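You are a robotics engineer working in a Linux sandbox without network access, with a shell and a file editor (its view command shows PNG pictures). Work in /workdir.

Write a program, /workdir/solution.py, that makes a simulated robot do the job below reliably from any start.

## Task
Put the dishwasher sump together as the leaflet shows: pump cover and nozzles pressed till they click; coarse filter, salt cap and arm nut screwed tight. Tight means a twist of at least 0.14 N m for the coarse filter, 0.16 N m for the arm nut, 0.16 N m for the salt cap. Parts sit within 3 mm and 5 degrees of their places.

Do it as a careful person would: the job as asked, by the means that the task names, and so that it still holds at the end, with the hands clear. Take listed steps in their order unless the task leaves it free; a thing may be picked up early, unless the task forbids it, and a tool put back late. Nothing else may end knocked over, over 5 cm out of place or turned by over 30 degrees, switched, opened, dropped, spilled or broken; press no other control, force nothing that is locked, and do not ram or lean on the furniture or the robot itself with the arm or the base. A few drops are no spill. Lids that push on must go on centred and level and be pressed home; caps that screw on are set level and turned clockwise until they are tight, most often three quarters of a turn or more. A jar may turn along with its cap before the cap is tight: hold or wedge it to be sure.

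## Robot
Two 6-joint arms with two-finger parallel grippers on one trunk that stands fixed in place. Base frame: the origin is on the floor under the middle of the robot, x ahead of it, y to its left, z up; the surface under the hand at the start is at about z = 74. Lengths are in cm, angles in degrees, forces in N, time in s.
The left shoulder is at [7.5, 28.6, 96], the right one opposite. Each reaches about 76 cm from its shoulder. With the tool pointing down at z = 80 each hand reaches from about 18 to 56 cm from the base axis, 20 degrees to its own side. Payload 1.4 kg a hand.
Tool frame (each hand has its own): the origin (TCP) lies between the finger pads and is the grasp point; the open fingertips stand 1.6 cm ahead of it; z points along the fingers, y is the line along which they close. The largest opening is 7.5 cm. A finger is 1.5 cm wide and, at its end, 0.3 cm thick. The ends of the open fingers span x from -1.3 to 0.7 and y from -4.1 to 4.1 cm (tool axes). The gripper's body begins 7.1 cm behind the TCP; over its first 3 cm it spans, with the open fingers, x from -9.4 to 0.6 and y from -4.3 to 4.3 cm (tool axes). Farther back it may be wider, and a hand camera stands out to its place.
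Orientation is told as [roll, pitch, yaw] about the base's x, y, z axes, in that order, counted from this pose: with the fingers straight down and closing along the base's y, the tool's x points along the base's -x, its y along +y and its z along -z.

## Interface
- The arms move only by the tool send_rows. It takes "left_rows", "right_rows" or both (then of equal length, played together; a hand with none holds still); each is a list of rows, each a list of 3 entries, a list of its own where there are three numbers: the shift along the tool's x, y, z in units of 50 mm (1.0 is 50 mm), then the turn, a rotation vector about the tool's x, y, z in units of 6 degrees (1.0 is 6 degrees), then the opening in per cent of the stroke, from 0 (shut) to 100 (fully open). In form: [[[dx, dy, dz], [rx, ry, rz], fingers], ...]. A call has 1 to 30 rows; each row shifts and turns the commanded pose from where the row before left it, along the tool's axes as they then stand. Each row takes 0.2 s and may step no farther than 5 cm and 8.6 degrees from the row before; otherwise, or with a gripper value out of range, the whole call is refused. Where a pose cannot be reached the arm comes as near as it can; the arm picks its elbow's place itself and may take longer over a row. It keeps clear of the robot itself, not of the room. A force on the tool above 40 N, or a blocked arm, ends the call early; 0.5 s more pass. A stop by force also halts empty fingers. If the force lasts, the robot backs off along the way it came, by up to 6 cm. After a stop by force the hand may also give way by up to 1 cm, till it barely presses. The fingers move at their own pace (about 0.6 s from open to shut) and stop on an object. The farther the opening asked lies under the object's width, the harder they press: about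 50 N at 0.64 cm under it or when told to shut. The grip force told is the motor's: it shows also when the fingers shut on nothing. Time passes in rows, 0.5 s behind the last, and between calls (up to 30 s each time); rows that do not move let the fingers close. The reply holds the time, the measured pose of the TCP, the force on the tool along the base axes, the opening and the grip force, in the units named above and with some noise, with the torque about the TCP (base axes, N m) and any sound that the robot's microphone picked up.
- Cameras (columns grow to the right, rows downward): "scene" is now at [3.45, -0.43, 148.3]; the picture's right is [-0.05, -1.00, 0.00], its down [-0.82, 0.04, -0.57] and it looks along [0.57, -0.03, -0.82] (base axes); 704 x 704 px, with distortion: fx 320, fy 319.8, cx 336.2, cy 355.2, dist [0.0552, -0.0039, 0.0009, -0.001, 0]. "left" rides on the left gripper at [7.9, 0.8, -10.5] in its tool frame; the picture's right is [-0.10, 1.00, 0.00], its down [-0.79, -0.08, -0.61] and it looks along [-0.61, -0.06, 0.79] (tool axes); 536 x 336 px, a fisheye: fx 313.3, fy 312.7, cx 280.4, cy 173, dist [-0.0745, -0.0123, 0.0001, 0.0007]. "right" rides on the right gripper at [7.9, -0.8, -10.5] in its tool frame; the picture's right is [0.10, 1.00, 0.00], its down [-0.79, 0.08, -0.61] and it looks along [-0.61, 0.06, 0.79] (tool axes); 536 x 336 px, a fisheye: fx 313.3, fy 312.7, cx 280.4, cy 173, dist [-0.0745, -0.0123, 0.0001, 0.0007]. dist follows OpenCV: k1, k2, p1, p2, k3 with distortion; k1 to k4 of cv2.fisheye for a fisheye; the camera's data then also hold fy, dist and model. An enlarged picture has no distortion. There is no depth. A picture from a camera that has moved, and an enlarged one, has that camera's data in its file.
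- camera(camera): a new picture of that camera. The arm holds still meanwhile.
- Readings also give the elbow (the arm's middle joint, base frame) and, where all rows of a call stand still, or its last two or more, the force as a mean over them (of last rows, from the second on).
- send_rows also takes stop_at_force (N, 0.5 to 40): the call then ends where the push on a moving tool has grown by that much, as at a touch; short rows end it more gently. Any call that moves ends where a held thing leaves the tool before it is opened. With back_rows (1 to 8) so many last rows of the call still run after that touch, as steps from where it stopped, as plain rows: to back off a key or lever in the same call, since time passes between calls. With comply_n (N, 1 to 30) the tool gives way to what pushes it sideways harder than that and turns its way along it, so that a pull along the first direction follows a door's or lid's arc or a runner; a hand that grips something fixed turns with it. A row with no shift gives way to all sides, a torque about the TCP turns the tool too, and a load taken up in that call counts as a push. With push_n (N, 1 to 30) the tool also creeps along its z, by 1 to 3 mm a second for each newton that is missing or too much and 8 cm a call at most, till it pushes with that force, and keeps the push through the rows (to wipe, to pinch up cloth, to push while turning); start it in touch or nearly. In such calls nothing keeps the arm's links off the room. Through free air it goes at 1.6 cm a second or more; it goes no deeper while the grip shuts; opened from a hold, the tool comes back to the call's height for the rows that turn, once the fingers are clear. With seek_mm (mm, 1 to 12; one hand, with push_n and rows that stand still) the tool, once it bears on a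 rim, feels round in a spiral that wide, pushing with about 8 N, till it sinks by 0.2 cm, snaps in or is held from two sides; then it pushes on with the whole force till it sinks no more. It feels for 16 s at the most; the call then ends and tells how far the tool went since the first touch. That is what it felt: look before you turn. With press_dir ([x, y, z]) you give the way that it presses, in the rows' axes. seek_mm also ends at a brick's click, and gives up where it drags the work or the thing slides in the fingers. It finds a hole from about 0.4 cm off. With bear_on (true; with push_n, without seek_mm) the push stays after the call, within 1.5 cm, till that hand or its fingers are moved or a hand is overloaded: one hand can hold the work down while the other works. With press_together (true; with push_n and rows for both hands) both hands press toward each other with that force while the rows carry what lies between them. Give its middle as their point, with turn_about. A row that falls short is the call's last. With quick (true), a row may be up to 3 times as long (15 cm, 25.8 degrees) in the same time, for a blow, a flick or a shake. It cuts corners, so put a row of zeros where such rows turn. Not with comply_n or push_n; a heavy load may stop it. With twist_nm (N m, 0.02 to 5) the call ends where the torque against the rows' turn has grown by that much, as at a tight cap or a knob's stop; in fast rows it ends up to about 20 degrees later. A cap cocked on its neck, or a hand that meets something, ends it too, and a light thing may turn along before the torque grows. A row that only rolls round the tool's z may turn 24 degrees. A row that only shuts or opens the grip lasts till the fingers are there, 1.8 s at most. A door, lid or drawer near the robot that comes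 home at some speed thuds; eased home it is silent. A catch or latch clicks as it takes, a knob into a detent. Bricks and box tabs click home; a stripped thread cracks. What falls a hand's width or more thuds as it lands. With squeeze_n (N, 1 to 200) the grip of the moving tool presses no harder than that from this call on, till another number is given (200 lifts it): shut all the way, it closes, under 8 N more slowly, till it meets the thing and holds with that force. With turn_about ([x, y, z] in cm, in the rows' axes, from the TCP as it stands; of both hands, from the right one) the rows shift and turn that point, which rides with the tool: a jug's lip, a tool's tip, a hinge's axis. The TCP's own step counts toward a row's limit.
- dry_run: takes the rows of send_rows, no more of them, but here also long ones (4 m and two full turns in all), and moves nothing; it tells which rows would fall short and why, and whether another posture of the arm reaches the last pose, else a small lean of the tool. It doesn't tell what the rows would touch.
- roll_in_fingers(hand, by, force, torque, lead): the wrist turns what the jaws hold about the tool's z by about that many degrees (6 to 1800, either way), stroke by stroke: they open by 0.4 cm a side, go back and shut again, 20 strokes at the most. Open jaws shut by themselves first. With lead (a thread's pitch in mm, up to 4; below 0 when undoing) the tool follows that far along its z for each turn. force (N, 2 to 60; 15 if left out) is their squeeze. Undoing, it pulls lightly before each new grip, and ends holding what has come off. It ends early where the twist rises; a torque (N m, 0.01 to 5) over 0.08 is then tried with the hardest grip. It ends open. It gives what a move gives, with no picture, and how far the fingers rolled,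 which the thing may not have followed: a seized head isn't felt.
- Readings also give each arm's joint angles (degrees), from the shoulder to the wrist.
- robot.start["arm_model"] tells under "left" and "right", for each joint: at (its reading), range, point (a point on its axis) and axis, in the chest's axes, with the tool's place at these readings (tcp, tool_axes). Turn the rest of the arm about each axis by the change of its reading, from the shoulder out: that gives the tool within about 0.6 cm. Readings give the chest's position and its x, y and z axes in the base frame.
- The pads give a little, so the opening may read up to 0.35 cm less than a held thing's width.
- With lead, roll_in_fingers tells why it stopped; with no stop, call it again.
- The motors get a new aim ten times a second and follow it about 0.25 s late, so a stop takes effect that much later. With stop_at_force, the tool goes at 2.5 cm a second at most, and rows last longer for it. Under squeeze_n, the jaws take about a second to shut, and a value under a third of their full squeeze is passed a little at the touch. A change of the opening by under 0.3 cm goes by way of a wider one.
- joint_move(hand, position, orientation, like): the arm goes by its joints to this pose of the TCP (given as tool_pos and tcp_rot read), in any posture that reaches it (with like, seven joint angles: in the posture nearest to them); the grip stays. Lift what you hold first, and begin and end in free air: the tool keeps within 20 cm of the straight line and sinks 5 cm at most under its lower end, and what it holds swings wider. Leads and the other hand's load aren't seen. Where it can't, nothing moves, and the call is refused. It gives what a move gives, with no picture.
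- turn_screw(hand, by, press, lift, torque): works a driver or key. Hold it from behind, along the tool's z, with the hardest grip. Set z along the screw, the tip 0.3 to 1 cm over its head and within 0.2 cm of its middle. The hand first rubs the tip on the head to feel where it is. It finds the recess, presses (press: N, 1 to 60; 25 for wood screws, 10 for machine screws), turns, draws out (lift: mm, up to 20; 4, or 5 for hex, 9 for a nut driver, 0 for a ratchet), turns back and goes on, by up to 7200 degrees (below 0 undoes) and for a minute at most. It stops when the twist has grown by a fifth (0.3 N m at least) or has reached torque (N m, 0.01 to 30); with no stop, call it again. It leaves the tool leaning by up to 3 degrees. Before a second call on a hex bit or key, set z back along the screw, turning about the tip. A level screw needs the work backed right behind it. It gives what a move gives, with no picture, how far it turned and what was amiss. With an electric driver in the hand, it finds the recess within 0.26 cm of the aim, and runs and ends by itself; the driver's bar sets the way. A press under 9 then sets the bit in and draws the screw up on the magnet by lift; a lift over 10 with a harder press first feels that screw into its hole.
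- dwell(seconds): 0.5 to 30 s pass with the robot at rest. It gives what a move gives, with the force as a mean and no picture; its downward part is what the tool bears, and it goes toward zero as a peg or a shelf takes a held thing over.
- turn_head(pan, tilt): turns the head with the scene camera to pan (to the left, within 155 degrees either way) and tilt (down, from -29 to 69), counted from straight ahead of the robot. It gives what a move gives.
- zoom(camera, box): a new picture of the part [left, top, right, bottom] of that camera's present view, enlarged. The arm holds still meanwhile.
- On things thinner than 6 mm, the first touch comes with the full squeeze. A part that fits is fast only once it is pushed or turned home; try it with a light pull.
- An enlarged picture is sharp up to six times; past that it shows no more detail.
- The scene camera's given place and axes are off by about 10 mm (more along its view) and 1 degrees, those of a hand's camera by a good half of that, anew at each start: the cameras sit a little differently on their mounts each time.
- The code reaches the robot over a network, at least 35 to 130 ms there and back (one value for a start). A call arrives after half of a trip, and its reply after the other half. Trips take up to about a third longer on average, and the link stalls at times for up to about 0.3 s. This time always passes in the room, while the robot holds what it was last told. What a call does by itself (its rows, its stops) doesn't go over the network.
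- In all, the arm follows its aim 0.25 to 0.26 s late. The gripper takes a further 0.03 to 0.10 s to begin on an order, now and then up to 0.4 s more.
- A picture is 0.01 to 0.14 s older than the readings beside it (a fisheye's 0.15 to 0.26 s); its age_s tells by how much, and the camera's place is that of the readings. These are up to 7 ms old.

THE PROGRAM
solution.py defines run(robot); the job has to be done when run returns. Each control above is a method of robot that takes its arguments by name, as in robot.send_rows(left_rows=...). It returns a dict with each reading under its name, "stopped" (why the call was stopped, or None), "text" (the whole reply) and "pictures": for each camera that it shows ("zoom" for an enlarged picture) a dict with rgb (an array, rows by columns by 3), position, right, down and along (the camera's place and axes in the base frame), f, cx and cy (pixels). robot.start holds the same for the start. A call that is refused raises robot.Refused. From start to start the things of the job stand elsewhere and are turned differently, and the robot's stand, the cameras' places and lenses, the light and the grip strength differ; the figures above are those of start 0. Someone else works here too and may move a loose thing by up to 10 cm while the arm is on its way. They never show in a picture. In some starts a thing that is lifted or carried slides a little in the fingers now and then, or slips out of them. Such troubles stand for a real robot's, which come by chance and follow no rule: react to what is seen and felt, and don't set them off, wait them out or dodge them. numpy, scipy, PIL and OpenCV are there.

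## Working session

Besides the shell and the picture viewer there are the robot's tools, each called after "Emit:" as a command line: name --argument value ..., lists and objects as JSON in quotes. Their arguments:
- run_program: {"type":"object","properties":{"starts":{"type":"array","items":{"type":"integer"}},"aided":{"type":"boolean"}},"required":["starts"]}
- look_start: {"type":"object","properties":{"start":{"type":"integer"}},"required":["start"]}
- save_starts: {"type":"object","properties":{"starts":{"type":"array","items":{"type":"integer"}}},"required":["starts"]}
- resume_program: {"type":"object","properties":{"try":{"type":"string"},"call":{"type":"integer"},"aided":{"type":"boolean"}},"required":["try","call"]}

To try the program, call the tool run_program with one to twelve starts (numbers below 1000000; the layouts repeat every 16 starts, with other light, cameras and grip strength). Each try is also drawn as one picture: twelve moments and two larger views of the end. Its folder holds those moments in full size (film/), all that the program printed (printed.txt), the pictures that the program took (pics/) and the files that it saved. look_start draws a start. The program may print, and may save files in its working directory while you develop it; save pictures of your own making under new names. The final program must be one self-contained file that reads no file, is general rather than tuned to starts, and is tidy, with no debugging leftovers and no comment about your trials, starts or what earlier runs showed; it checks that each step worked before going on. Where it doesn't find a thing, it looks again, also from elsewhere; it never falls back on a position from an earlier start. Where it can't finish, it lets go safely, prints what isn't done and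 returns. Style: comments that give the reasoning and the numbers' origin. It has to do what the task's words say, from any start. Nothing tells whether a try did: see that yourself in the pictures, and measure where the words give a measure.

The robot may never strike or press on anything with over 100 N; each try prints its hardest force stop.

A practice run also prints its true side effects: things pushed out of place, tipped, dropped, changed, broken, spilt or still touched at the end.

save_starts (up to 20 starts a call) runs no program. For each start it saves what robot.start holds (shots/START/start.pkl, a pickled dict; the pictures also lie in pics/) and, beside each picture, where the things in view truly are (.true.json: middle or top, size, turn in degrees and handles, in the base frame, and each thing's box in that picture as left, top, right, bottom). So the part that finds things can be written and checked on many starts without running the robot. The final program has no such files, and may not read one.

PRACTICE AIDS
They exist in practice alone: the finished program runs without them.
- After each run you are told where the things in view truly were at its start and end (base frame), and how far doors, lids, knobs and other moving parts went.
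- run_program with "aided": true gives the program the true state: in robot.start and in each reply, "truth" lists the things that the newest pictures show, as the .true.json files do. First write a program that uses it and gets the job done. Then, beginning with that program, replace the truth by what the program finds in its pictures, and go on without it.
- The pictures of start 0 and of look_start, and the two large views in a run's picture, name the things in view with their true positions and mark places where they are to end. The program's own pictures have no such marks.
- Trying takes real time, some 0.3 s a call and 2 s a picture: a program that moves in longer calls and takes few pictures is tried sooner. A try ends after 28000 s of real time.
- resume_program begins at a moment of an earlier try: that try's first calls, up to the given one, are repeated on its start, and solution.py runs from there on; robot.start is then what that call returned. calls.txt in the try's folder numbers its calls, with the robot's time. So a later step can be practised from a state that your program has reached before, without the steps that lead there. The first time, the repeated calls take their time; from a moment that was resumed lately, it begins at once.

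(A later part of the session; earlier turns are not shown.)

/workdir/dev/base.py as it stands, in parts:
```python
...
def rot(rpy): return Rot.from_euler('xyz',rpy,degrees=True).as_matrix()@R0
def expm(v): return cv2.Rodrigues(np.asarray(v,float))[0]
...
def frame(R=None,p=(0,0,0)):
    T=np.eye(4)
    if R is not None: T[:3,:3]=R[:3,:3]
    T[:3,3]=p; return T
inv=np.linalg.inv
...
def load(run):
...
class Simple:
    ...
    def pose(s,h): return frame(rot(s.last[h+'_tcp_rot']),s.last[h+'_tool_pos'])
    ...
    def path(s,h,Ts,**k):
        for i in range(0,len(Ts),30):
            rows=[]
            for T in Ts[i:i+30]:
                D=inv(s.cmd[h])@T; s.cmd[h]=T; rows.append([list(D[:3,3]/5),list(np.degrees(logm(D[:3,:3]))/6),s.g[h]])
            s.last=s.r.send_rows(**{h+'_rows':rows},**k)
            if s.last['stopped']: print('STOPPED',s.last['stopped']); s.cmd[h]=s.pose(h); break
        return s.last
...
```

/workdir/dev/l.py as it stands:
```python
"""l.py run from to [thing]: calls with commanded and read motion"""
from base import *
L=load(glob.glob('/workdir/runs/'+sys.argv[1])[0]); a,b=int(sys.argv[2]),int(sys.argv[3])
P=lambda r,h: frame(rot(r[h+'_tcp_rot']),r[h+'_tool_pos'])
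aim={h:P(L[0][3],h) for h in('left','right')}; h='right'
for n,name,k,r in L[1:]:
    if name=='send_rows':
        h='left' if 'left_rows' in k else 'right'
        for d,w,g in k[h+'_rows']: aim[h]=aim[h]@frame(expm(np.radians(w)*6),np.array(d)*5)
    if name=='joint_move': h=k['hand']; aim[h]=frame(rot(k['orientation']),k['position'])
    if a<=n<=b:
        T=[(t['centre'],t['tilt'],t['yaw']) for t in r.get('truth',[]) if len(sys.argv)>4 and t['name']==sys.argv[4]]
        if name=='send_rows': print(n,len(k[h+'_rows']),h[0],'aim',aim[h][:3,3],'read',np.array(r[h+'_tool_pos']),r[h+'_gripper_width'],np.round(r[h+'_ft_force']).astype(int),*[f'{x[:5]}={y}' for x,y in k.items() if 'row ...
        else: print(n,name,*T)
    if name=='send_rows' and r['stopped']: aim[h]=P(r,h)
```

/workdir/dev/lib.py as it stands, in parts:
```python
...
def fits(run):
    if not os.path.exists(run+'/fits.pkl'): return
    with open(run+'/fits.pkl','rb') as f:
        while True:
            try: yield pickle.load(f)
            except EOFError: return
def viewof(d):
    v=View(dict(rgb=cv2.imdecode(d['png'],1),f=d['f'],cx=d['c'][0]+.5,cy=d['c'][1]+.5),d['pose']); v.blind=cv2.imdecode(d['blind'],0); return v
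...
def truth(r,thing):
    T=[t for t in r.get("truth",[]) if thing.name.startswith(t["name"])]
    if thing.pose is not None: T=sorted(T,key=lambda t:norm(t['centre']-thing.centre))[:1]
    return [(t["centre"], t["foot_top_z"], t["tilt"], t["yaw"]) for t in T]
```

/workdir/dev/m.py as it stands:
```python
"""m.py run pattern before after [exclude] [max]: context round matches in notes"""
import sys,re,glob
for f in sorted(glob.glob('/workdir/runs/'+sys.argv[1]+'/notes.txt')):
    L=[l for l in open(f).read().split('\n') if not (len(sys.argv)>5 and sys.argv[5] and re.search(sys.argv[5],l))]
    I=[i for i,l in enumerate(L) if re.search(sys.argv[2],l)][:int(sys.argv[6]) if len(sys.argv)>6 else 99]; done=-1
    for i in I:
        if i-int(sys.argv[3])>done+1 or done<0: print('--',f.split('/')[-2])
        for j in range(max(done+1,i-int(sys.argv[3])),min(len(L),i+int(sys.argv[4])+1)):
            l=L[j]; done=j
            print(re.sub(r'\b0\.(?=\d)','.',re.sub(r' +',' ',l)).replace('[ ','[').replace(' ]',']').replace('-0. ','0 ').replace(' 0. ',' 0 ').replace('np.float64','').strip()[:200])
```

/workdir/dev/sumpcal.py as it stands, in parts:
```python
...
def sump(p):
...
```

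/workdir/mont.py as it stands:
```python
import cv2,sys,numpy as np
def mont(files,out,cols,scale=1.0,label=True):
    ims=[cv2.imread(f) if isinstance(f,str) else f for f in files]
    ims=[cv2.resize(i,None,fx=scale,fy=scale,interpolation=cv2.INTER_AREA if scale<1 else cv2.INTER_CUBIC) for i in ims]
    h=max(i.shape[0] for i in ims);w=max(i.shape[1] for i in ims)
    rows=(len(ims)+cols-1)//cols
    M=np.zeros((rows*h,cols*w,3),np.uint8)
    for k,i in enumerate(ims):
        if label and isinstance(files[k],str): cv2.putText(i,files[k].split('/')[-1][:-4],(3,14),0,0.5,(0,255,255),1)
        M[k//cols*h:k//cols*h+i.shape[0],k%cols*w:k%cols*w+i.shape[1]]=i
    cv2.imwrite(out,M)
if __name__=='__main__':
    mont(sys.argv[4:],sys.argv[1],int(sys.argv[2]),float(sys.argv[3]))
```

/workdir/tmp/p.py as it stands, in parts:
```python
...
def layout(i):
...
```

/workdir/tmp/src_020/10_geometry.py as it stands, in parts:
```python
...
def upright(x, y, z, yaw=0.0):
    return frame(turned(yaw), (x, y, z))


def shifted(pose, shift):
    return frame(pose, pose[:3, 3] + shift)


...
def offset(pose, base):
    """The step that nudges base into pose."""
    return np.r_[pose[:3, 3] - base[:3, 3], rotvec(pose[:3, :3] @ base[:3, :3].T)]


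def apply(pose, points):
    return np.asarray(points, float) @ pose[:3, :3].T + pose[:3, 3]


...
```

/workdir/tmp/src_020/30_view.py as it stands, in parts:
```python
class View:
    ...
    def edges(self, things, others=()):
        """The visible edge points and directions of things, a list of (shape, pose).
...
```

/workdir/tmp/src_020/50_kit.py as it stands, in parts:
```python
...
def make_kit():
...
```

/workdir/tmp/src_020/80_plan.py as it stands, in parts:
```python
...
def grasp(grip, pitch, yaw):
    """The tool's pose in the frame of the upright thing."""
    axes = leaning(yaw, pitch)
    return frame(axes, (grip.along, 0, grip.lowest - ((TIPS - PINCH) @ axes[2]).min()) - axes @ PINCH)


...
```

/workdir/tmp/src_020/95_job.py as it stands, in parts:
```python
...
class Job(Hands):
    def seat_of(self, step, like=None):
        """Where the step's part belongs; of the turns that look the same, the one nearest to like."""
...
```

View /workdir/tmp/m.png

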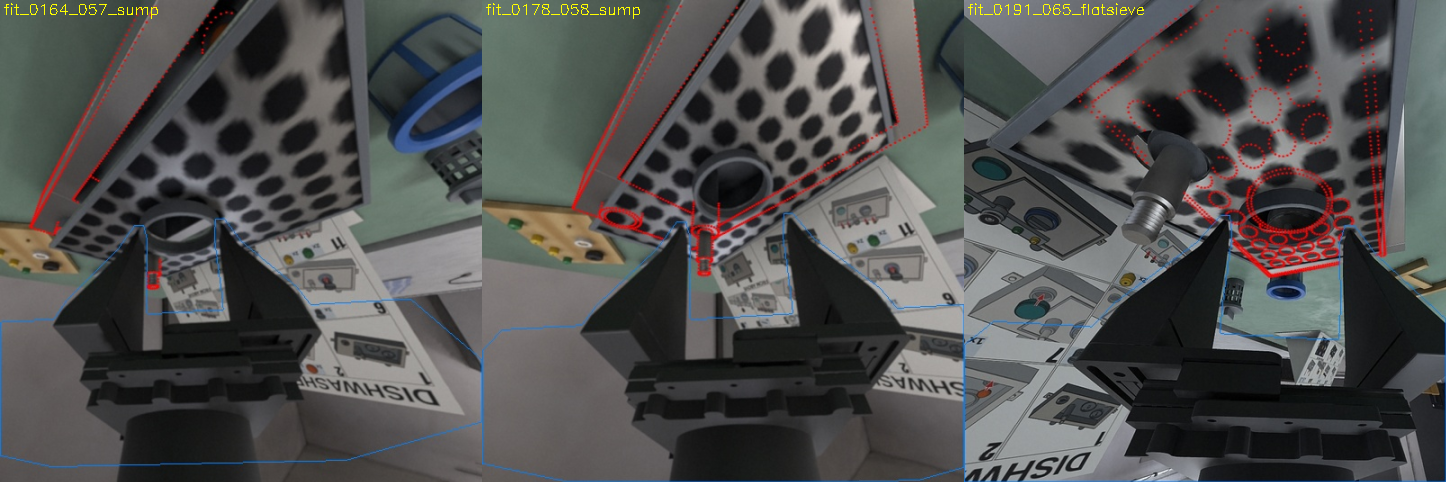

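```bash
cd /workdir/dev && python m.py 020_start23 'PICK arm nut' 0 22 'sink|load|sight|regrip|placed' 1 | cut -c1-130; python m.py 020_start23 'MISHAP' 7 7 'sink|load|regrip' 2 | cut -c1-330; python m.py 020_start20 MISHAP 7 1 ; python m.py 020_start22 MISHAP 6 2
```

```text
-- 020_start23
PICK arm nut right 2.102 24.0 [40.62 -44.72 75.3]
at grasp 0 [.01 .09 .06 -.15 .05 .32] 32.187
shut 2.87 3.0 [.01 -.03 .01]
bear 3 [-.04 0 .94 -.13 .1 .01] [-2. -1. 1.8]
start [-.07 .02 .87 -.14 .23 -19.5] .01
start [-.09 .03 .89 .05 .11 -39.14] .05
start [-.06 -.18 .94 -.21 .09 -59.01] .0
bear -4 [-.02 -.02 1.06 -.18 -.22 -.11] [-3.63 -1.91 -3.43]
SCREW 22.0 70.0
stroke 99.782 .05 [-4.3 -2.5 0.] 2.87 [([50.8, -10.8, 87.5], [86.7, 88.2], 0, 172.0)]
stroke 99.1 .1 [-1. -1.1 1.8] 2.83 [([50.8, -10.8, 87.5], [86.7, 88.2], 0, 73.0)]
stroke 99.148 .12 [1.5 .7 1.1] 2.87 [([50.8, -10.8, 87.4], [86.7, 88.2], 0, -23.0)]
stroke 99.757 .06 [-3.8 -2.3 .2] 2.87 [([50.8, -10.8, 87.4], [86.6, 88.1], 0, -123.0)]
stroke 99.345 .06 [-4.6 -2.5 .5] 2.83 [([50.8, -10.8, 87.3], [86.6, 88.1], 0, 137.0)]
stroke 99.462 .06 [-4.6 -2.9 -.7] 2.87 [([50.8, -10.8, 87.3], [86.5, 88.0], 0, 40.0)]
stroke 99.366 .02 [-3.7 -1.8 1.4] 2.9 [([50.8, -10.8, 87.2], [86.5, 88.0], 0, -60.0)]
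stroke 99.502 .07 [-4.8 -1.8 .4] 2.83 [([50.8, -10.8, 87.2], [86.5, 88.0], 0, -160.0)]
stroke 99.393 .08 [-8.5 -4.2 .9] 2.83 [([50.8, -10.8, 87.2], [86.4, 87.9], 0, 103.0)]
stroke 98.966 .04 [-4.3 -2.3 1.2] 2.9 [([50.8, -10.8, 87.1], [86.4, 87.9], 0, 4.0)]
stroke 99.333 .1 [-3.3 -2.7 .1] 2.87 [([50.8, -10.8, 87.1], [86.3, 87.8], 0, -95.0)]
stroke 98.564 .06 [-7.5 -3.5 1.3] 2.83 [([50.8, -10.8, 87.0], [86.3, 87.8], 0, 167.0)]
stroke 99.081 .06 [-8.6 -5.5 1.4] 2.87 [([50.8, -10.8, 87.0], [86.2, 87.8], 0, 68.0)]
stroke 99.382 .08 [-2.7 -3.2 .8] 2.9 [([50.8, -10.8, 87.0], [86.2, 87.7], 0, -31.0)]
-- 020_start23
stroke 99.234 .03 [4.8 2.2 3.3] 3.11 [([50.8, -10.8, 86.7], [85.9, 87.4], 0, 16.0)]
sight sump .608 256 [-.01 .02 .03 .14 .18 -.14]
placed arm nut .647 191 [.02 .01 -.02 .52 -.13 -.01]
stroke 99.225 .04 [-3.9 -2.9 2.2] 3.11 [([50.8, -10.8, 86.7], [85.9, 87.4], 0, 16.0)]
stroke 99.528 .04 [-5.6 -2.8 1.9] 3.29 [([50.8, -10.8, 86.7], [85.9, 87.4], 0, 16.0)]
stroke 99.16 .08 [-4.1 -3. 2.2] 3.15 [([50.8, -10.8, 86.7], [85.9, 87.4], 0, 16.0)]
stroke 99.488 .04 [-3.1 -2.5 2.7] 3.11 [([50.8, -10.8, 86.7], [85.9, 87.4], 0, 16.0)]
MISHAP the arm nut does not get tight 894
sight arm nut .772 191 [-.06 .08 .1 .04 .11 -.01]
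sight arm nut .754 191 [.05 -.19 -.03 .04 -.13 .01]
at grasp 0 [.01 .09 .03 .1 .29 .23] 46.096
shut 3.29 3.0 [.11 .09 -.39]
SCREW 22.0 70.0
sight sump .661 229 [.03 -.02 -.03 -.08 -.09 .11]
placed arm nut .656 190 [.03 -.02 -.16 .53 .12 -.02]
-- 020_start23
placed nozzle arm .888 511 [0 0 .01 -.06 .05 -.02]
STRAIGHT -62.257
sight nozzle arm .797 460 [-.38 .19 .4 -.17 .83 .25]
sight nozzle arm .778 444 [-.04 -.01 .02 .14 .37 .12]
at grasp 2 [-.08 -.07 -.18 -.19 .1 .02] 45.424
shut 2.48 2.45 [-.12 .01 0.]
!! ['right hand out of reach, approached as far as the arm can: row 2 (row 2: joint 4 at its end (1 is at the shoulder); short by 2.1 cm and 1.0 degrees)']
MISHAP the right arm fell short: out of reach 1093
!! ['right hand out of reach, approached as far as the arm can: row 2 (row 2: joint 4 at its end (1 is at the shoulder); short by .9 cm and .0 degrees)']
MISHAP the right arm fell short: out of reach 1094
!! ['right hand out of reach, approached as far as the arm can: row 2 (row 2: joint 4 at its end (1 is at the shoulder); short by 2.0 cm and .0 degrees)']
MISHAP the right arm fell short: out of reach 1095
!! ['right hand out of reach, approached as far as the arm can: row 1 (row 1: joint 4 at its end (1 is at the shoulder); short by 1.0 cm and .0 degrees)']
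MISHAP the right arm fell short: out of reach 1096
!! ['right hand out of reach, approached as far as the arm can: row 1 (row 1: joint 4 at its end (1 is at the shoulder); short by .9 cm and .0 degrees)']
-- 020_start20
start [.06 -.21 .71 -.51 -.38 -39.96] .04
start [-.04 .05 .5 0 .25 -59.78] .07
bear -4 [.05 -.12 .69 -.29 -.19 -.25] [4.39 -3.13 -1.64]
SCREW 34.0 10.0
sight sump .817 390 [0. -.02 .01 -.27 -.01 -.05]
placed coarse filter .775 293 [0 -.09 -.07 -.03 .11 .26]
regrip 1 [-.19 .08 -.37 .15 .04 -.12] 4.62 76.518
MISHAP the fingers missed the coarse filter 231
sight coarse filter .781 342 [-.01 .03 -.11 -.4 .17 -5.78]
-- 020_start22
sight flat sieve .732 1040 [-.11 .13 .06 .21 -.06 .24]
at grasp 0 [-.02 -.07 .02 .11 .08 -.09] 44.646
shut 5.8 5.9 [.05 -.06 .19]
load flat sieve .748 954 [-.01 -.03 -.06 .11 .05 -.12] 5.75
load flat sieve .764 954 [0 0 .02 -.07 -.05 -.02] 5.75
sight sump .999 12 [0 .02 0 .08 0 -.1]
MISHAP the sump is not seen past the fingers 130
load flat sieve .771 954 [0 0 -.01 -.04 .08 .04] 5.75
PUT flat sieve [29. -6.5 74.] -100.0
-- 020_start22
sight fine filter .865 439 [.23 .07 .18 .41 .11 .02]
sight fine filter .856 437 [-.02 .09 .01 .17 .05 -0.]
at grasp 1 [.06 -.02 -.05 .11 .14 -.23] 46.639
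shut 5.61 5.67 [-.14 -.12 -.31]
load fine filter .882 379 [-.08 -.16 -.09 .11 -.02 .59] 5.58
load fine filter .909 378 [.01 0 -.01 -.02 .05 .05] 5.58
MISHAP the fine filter has slid too far in the fingers 199
load fine filter .901 378 [0 0 .01 0 -.02 0.] 5.58
PUT fine filter [34. -1.5 74.] -30.0
-- 020_start22
placed fine filter .79 359 [-.14 -.13 .04 -.44 .9 -.01]
SEATED fine filter [-.09 -.11 .04] [-.44 .9 0.] [([48.4, -4.5, 78.4], [75.4, 81.4], 0, -87.0)]
CK 247 coarse filter t=470 cpu=98 sim=0
options [((2.3), 'coarse filter')]
PICK coarse filter left 2.333 27.0 [52.16 19.34 74.]
sight coarse filter .259 544 [1.83 .69 .2 .82 -.12 -3.63]
MISHAP the coarse filter is not where it was 252
survey: lost coarse filter
survey coarse filter .77 (array([60.61, 16.82, 74.]), 129)
```

```bash
cd /workdir/dev && python l.py 020_start23 1088 1100 | cut -c1-120; python - <<'EOF'
from base import *
P=lambda r,h: frame(rot(r[h+'_tcp_rot']),r[h+'_tool_pos'])
L=load('/workdir/runs/020_start23')
for n in (1092,1093,1094,1095): print(n,L[n][3]['right_joint angles'])
print(L[0][3]['arm_model']['right']['range'])
for tag in('018','020'):
  D=[]
  for run in glob.glob(f'/workdir/runs/{tag}*'):
    L=load(run); aim={h:P(L[0][3],h) for h in('left','right')}; H=[]
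    for n,name,k,r in L[1:]:
        if name=='send_rows':
            h='left' if 'left_rows' in k else 'right'
            for d,w,g in k[h+'_rows']: aim[h]=aim[h]@frame(expm(np.radians(w)*6),np.array(d)*5)
            H.append((aim[h][:3,3].copy(),P(r,h)[:3,3]))
            if k.get('squeeze_n')==22:
                b=H[-2 if tag=='018' else -3]
                D.append(np.r_[b[0]-b[1],H[-1][0]-b[1],H[-2][1]-b[1],H[-1][1]-b[1],np.hypot(b[1][0]-6,abs(b[1][1]-(30 if h=='left' else -30)))])
            if r['stopped']: aim[h]=P(r,h)
        if name=='joint_move': h=k['hand']; aim[h]=frame(rot(k['orientation']),k['position'])
  D=np.array(D); print(tag,len(D)); np.save(f'/workdir/tmp/shut{tag}.npy',D)
  for lo,hi in zip([-9,-.6,-.4,-.2,0,.2,.4,.6],[-.6,-.4,-.2,0,.2,.4,.6,9]):
    m=(D[:,5]>lo)&(D[:,5]<=hi)
    if m.any(): print(lo,hi,m.sum(),'lead before',D[m,2].mean().round(2),'moved on relax',D[m,8].mean().round(2),'moved',np.percentile(D[m,11],[0,10,50,90,100]))
  for lo,hi in zip([-9,-.4,-.2,0,.2,.4],[-.4,-.2,0,.2,.4,9]):
    m=(D[:,2]>lo)&(D[:,2]<=hi)
    if m.any() and tag=='020': print('by lead',lo,hi,m.sum(),D[m,5].mean().round(2),'moved on relax',D[m,8].mean().round(2),'moved',np.percentile(D[m,11],[0,10,50,90,100]))
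EOF
```

```text
1088 12 r aim [45.83 -6.97 85.58] read [45.38 -6.89 85.69] 2.45 [-8 -5  0]  
1089 12 r aim [47.07 -6.06 85.57] read [46.47 -6.02 85.73] 2.45 [-2  0 -1]  
1090 1 r aim [46.47 -6.02 85.73] read [46.38 -5.96 85.76] 2.45 [3 1 0]  
1091 1 r aim [46.47 -6.02 85.73] read [46.45 -6.08 85.75] 3.57 [0 0 0]  
1092 6 r aim [46.44 -6.09 89.74] read [46.36 -6.21 89.34] 3.57 [-7 -4 -2] squee=200  
1093 13 r aim [ 47.09 -12.48  93.4 ] read [45.54 -6.65 91.33] 3.57 [8 5 2]  OOR
1094 6 r aim [ 47.69 -19.77 100.82] read [43.12 -8.05 94.66] 3.57 [6 4 1]  OOR
1095 5 r aim [ 48.01 -23.93 105.23] read [41.99 -8.98 96.09] 3.57 [4 4 2]  OOR
1096 3 r aim [ 48.1  -26.35 108.37] read [41.59 -9.22 96.85] 3.57 [2 2 1]  OOR
1097 3 r aim [ 48.14 -28.1  110.83] read [41.07 -9.49 97.46] 3.57 [3 1 0]  OOR
1098 3 r aim [ 48.07 -29.01 112.75] read [40.81 -9.63 97.84] 3.57 [1 1 0]  OOR
1099 2 r aim [ 47.98 -29.56 114.32] read [40.58 -9.72 98.24] 3.57 [6 3 3]  OOR
1100 2 r aim [ 47.84 -29.66 115.52] read [40.52 -9.81 98.24] 3.57 [ 1  0 -1]  OOR
1092 [29.3, 56.8, 0.0, 39.3, 87.3, 101.4, 79.6]
1093 [29.4, 52.4, 0.0, 42.9, 87.4, 101.4, 79.6]
1094 [29.3, 43.4, 0.0, 51.3, 87.9, 101.4, 79.5]
1095 [29.0, 38.7, 0.0, 56.0, 87.5, 101.4, 79.1]
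[[-148.0, 173.0], [-88.0, 118.0], [0.0, 0.0], [2.0, 175.0], [-88.0, 88.0], [2.0, 178.0], [-118.0, 118.0]]
018 420
-9 -0.6 17 lead before -0.86 moved on relax 0.0 moved [-0.21 -0.16 -0.04  0.1   0.24]
-0.6 -0.4 52 lead before -0.48 moved on relax 0.0 moved [-0.46 -0.24 -0.1   0.02  0.08]
-0.4 -0.2 130 lead before -0.3 moved on relax 0.0 moved [-0.39 -0.21 -0.08  0.02  0.09]
-0.2 0 123 lead before -0.11 moved on relax 0.0 moved [-0.31 -0.13 -0.03  0.02  0.15]
0 0.2 63 lead before 0.11 moved on relax 0.0 moved [-0.22 -0.09  0.    0.07  0.28]
0.2 0.4 31 lead before 0.27 moved on relax 0.0 moved [-0.09 -0.03  0.02  0.14  0.34]
0.4 0.6 2 lead before 0.52 moved on relax 0.0 moved [0.07 0.11 0.29 0.47 0.52]
0.6 9 2 lead before 0.67 moved on relax 0.0 moved [0.05 0.06 0.12 0.19 0.2 ]
020 372
-0.6 -0.4 1 lead before -0.14 moved on relax -0.59 moved [-0.7 -0.7 -0.7 -0.7 -0.7]
-0.2 0 203 lead before -0.29 moved on relax -0.01 moved [-0.81 -0.19  0.    0.18  0.45]
0 0.2 149 lead before 0.09 moved on relax -0.03 moved [-0.72 -0.44  0.01  0.29  0.54]
0.2 0.4 19 lead before 0.85 moved on relax -0.14 moved [-0.63 -0.55 -0.31  0.32  0.71]
by lead -9 -0.4 92 -0.04 moved on relax 0.08 moved [-0.17  0.01  0.13  0.34  0.54]
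by lead -0.4 -0.2 90 -0.05 moved on relax 0.03 moved [-0.31 -0.17  0.01  0.17  0.71]
by lead -0.2 0 83 -0.05 moved on relax -0.02 moved [-0.7  -0.2  -0.06  0.05  0.3 ]
by lead 0 0.2 25 0.05 moved on relax 0.05 moved [-0.17 -0.13  0.03  0.27  0.42]
by lead 0.2 0.4 22 0.09 moved on relax -0.03 moved [-0.58 -0.4  -0.04  0.29  0.41]
by lead 0.4 9 60 0.13 moved on relax -0.29 moved [-0.81 -0.61 -0.38 -0.13  0.14]
```

```bash
cd /workdir/dev && cat bias.py | head -30; python - <<'EOF'
from base import *
import re,collections
L=load('/workdir/runs/018_start43'); print([t for t in L[462][3]['truth'] if t['name']=='nozzle arm'])
W=collections.defaultdict(list)
for f in glob.glob('/workdir/runs/020*/notes.txt'):
    for a,b in re.findall(r'shut (\S+) (\S+)',open(f).read()): W[float(b)].append(float(a)-float(b))
for k in sorted(W): print(k,len(W[k]),np.percentile(W[k],[0,50,90,100]))
EOF
```

```text
"""bias.py runs...: error of the load's seen place against the truth, in the sump's frame"""
from lib import *
kit=make_kit(); TS=upright(48.98,-7.23,74,-np.pi/2); res=collections.defaultdict(list)
for run in sys.argv[1:]:
    run='/workdir/runs/'+run; L={e[0]:e[3] for e in load(run)}; D=[]
    for d in fits(run):
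        D=(D+[d])[-3:]
        if len(D)==3 and D[0]['name']!='sump' and D[1]['name']==D[2]['name']=='sump' and D[1]['n']==D[2]['n']==D[0]['n']+1:
            a,b,c=D; k=kit[a['name']]; vs=[viewof(b),viewof(c)]; oth=[(kit[n].shape,p) for n,p in b['others'].items() if n in kit]
            S=snapped(vs,[(kit['sump'].shape,np.eye(4))],b['fit'][0],b['fit'][0],doubt(.2,.2,1,1),oth)
            pr=doubt(.1,.1,.7,4); r=unit(a['fit'][0][:3,3]-a['pose'][:3,3]); pr[:3,:3]+=.1*np.outer(r,r)
            F=fitted(vs[1:],[(k.shape,np.eye(4))],a['fit'][0],pr,[(kit[n].shape,p) for n,p in a['others'].items() if n in kit])
            k.pose=TS@inv(S.pose)@F.pose; t=truth(L[a['n']],k)
            if not t: continue
            e=k.centre-t[0][0]; r=unit(k.centre-(TS@inv(S.pose)@vs[1].pose)[:3,3]); h=unit(r*(1,1,0))
            res[k.name.rstrip(" 12")].append([e@h,e@np.cross(UP,h),e[2],F.quality,S.quality,tilt_of(k.pose)/DEG,t[0][2]])
for k,v in res.items(): print(k,len(v),np.median(v,0),np.std(v,0)[:3])
[{'name': 'nozzle arm', 'centre': [53.6, -14.3, 81.2], 'size': [20.4, 3.2, 2.0], 'yaw': -98.0, 'tilt': 91, 'foot_top_z': [78.5, 83.9]}]
0.75 2 [-0.07 -0.04 -0.02 -0.01]
1.4 8 [-0.18 -0.11 -0.1  -0.09]
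1.5 20 [-0.12 -0.12 -0.1  -0.1 ]
1.8 8 [-0.15 -0.14 -0.13 -0.13]
2.45 12 [-0.01  0.02  0.03  0.03]
2.55 6 [-0.13 -0.07 -0.05 -0.03]
3.0 7 [-0.14 -0.13  0.06  0.29]
3.25 6 [0.   0.04 0.06 0.07]
3.6 9 [-0.1  -0.09 -0.09 -0.07]
3.95 5 [-0.04 -0.01 -0.01 -0.01]
4.8 1 [-0.15 -0.15 -0.15 -0.15]
4.9 8 [-0.15 -0.09 -0.08 -0.07]
5.67 7 [-0.13 -0.07 -0.06 -0.05]
5.9 9 [-0.1  -0.09 -0.07 -0.07]
```

```bash
cd /workdir/dev && cat > bias3.py <<'EOF'
"""believed (sink notes) against true place of the load, per part and gate"""
from lib import *
import re
kit=make_kit(); res=collections.defaultdict(list)
for run in sorted(glob.glob('/workdir/runs/'+sys.argv[1])):
    L={e[0]:e[3] for e in load(run)}; D=[]
    for d in fits(run):
        D=(D+[d])[-3:]
        if len(D)==3 and D[0]['name']!='sump' and D[1]['name']==D[2]['name']=='sump' and D[1]['n']==D[2]['n']==D[0]['n']+1:
            a,b,c=D; k=kit[a['name']]; TS=upright(48.98,-7.23,74,-np.pi/2)
            k.pose=TS@inv(b['fit'][0])@a['fit'][0]; t=truth(L[a['n']],k)
            if not t: continue
            c=k.centre if k.name!='flat sieve' else apply(k.pose,(-.5,.5,.6))
            res[k.name,round(k.pose[2,3]/2) if k.name=='flat sieve' else 0,'L' if a['pose'][1,3]>k.pose[1,3] else 'R'].append([*(c-t[0][0]),*(offset(k.pose,TS)[3:]/DEG)[:2],t[0][2],b['fit'][3]])
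for k,v in res.items(): print(k,len(v),np.median(v,0),np.std(v,0)[:3])
EOF
python bias3.py '0[12][08]*'; python - <<'EOF'
from base import *
for run in sorted(glob.glob('/workdir/runs/0[12][08]_*')):
    try: L=load(run)
    except: continue
    T=[(t['centre'],t['yaw'],t['tilt']) for e in L for t in e[3].get('truth',[]) if t['name']=='flat sieve' and abs(t['centre'][0]-49)<1 and 79.7<t['centre'][2]<83.1 and t['tilt']<2]
    if T:
        H=np.array([np.array(c)+expm([0,0,np.radians(y)])@(6.81,1.82,0) for c,y,_ in T[:6]]); print(H[:,:2].mean(0),end=' ')
EOF
```

```text
('valve ball', 0, 'R') 34 [  0.     0.01   0.02  -0.08  -0.07   1.   717.5 ] [0.07 0.04 0.07]
('pump impeller', 0, 'R') 33 [ -0.02   0.    -0.01  -0.27   0.15   0.   674.  ] [0.03 0.03 0.04]
('pump cover', 0, 'L') 18 [ -0.03   0.01  -0.03   0.02   0.14   0.   811.  ] [0.04 0.04 0.05]
('flat sieve', 45, 'L') 16 [  0.05   0.01   0.01   0.75   0.97   1.   622.5 ] [0.08 0.06 0.05]
('flat sieve', 44, 'L') 16 [  0.05   0.02   0.02   0.54   0.66   1.   598.5 ] [0.06 0.08 0.09]
('flat sieve', 42, 'L') 17 [ -0.02   0.03   0.17   0.36  -0.1    1.   573.  ] [0.05 0.07 0.1 ]
('fine filter', 0, 'R') 12 [  0.04  -0.01   0.03   0.01   0.12   0.5  408.5 ] [0.06 0.05 0.03]
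('coarse filter', 0, 'L') 45 [ -0.03   0.01  -0.04   0.06   0.1    0.   545.  ] [0.04 0.04 0.05]
('coarse filter', 0, 'R') 35 [  0.03   0.01  -0.08   0.2   -0.01   1.   370.  ] [0.05 0.04 0.04]
('salt cap', 0, 'R') 29 [  0.02   0.01   0.    -0.17  -0.1    0.   605.  ] [0.04 0.04 0.05]
('thrust ring', 0, 'R') 44 [  0.03   0.01   0.     0.04  -0.01   0.   568.  ] [0.04 0.03 0.04]
('nozzle arm', 0, 'R') 33 [ -0.04  -0.01   0.01  -0.04   0.12   1.   696.  ] [0.08 0.04 0.06]
('arm nut', 0, 'R') 26 [  0.03   0.02  -0.    -0.2    0.22   1.   321.  ] [0.06 0.06 0.06]
('nozzle arm', 0, 'L') 6 [ -0.1    0.04   0.04   0.07   0.19   0.   564.  ] [0.08 0.04 0.03]
('pump cover', 0, 'R') 15 [ -0.03  -0.    -0.01   0.19   0.15   0.   762.  ] [0.03 0.03 0.04]
('fine filter', 0, 'L') 30 [ -0.04   0.02   0.02  -0.24  -0.26   1.   427.5 ] [0.05 0.05 0.05]
('flat sieve', 45, 'R') 1 [-0.04 -0.08 -0.04 -0.46  0.39  1.   12.  ] [0. 0. 0.]
[ 50.87 -10.81] [ 50.84 -10.84] [ 50.8  -10.89] [ 50.8  -10.89] [ 50.78 -10.92] [ 50.82 -10.83] [ 50.84 -10.83] [ 50.9  -10.74] [ 50.87 -10.86] [ 50.85 -10.83] [ 50.84 -10.71] [ 50.89 -10.83] [ 50.74 -10.88] [ 50.76 -10.9 ] 
```

```bash
cd /workdir && cat > tmp/sv.py <<'EOF'
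import sys; sys.path.insert(0,'/workdir/dev'); sys.path.insert(0,'/workdir/tmp')
from p import *
for run in sorted(glob.glob('/workdir/runs/020*')):
    D=None
    for d in fits(run):
        if d['name']=='sump' and 'flat sieve' in d['others'] and 82<d['others']['flat sieve'][2,3] and (D is None or d['n']!=D['n']):
            D=d; z=d['pose'][:3,2]; print((round(np.arctan2(z[1],z[0])/DEG)+90,round(np.arccos(-z[2])/DEG-37.5),round(d['f']),d['fit'][3],round(float(np.sqrt(np.trace(d['fit'][2][:2,:2]))),3)),end=' ')
    print()
J=layout(0); k=J.things['flat sieve']; seat=shifted(J.seat_of(STEPS[3]),UP*10); arm=J.arms['left']; v=viewof(D)
for pitch in (12,18,24,30,36):
    o=[]
    for yaw in range(0,181,10):
        v.pose=seat@grasp(k.grips[0],pitch*DEG,yaw*DEG)@arm.mount; o.append(len(v.edges([J.sump.model],[(k.shape,seat)])[0]))
    print(pitch,o)
EOF
python tmp/sv.py
```

```text
(47, 27, 256, 529, 0.024) (46, 27, 244, 529, 0.024) (47, 28, 222, 541, 0.02) 
(45, 26, 265, 586, 0.019) (45, 27, 249, 588, 0.017) (45, 28, 223, 566, 0.018) 
(48, 26, 260, 614, 0.021) (48, 26, 256, 561, 0.018) (47, 27, 226, 569, 0.022) 
(154, 15, 333, 12, 0.393) (47, 27, 275, 699, 0.016) (47, 27, 259, 695, 0.014) (47, 28, 228, 675, 0.012) 
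(56, 27, 248, 638, 0.013) (57, 27, 243, 616, 0.012) (57, 28, 224, 498, 0.014) 
(46, 27, 266, 631, 0.02) (47, 27, 252, 609, 0.019) (46, 28, 225, 573, 0.019) 
(48, 27, 259, 560, 0.026) (47, 27, 251, 515, 0.027) (47, 28, 229, 531, 0.026) 
(48, 27, 256, 613, 0.019) (47, 27, 246, 561, 0.019) (47, 28, 226, 559, 0.017) 
12 [0, 0, 19, 0, 85, 161, 325, 412, 486, 500, 500, 482, 411, 319, 189, 96, 18, 12, 9]
18 [0, 0, 7, 20, 83, 276, 384, 462, 540, 622, 604, 524, 432, 356, 236, 82, 17, 46, 59]
24 [0, 0, 8, 90, 142, 320, 416, 573, 664, 717, 688, 597, 511, 352, 255, 133, 52, 65, 62]
30 [1, 0, 7, 91, 254, 337, 527, 683, 762, 728, 720, 676, 606, 432, 296, 157, 79, 83, 85]
36 [9, 10, 16, 84, 279, 464, 636, 768, 776, 786, 747, 727, 692, 567, 356, 249, 91, 125, 154]
```

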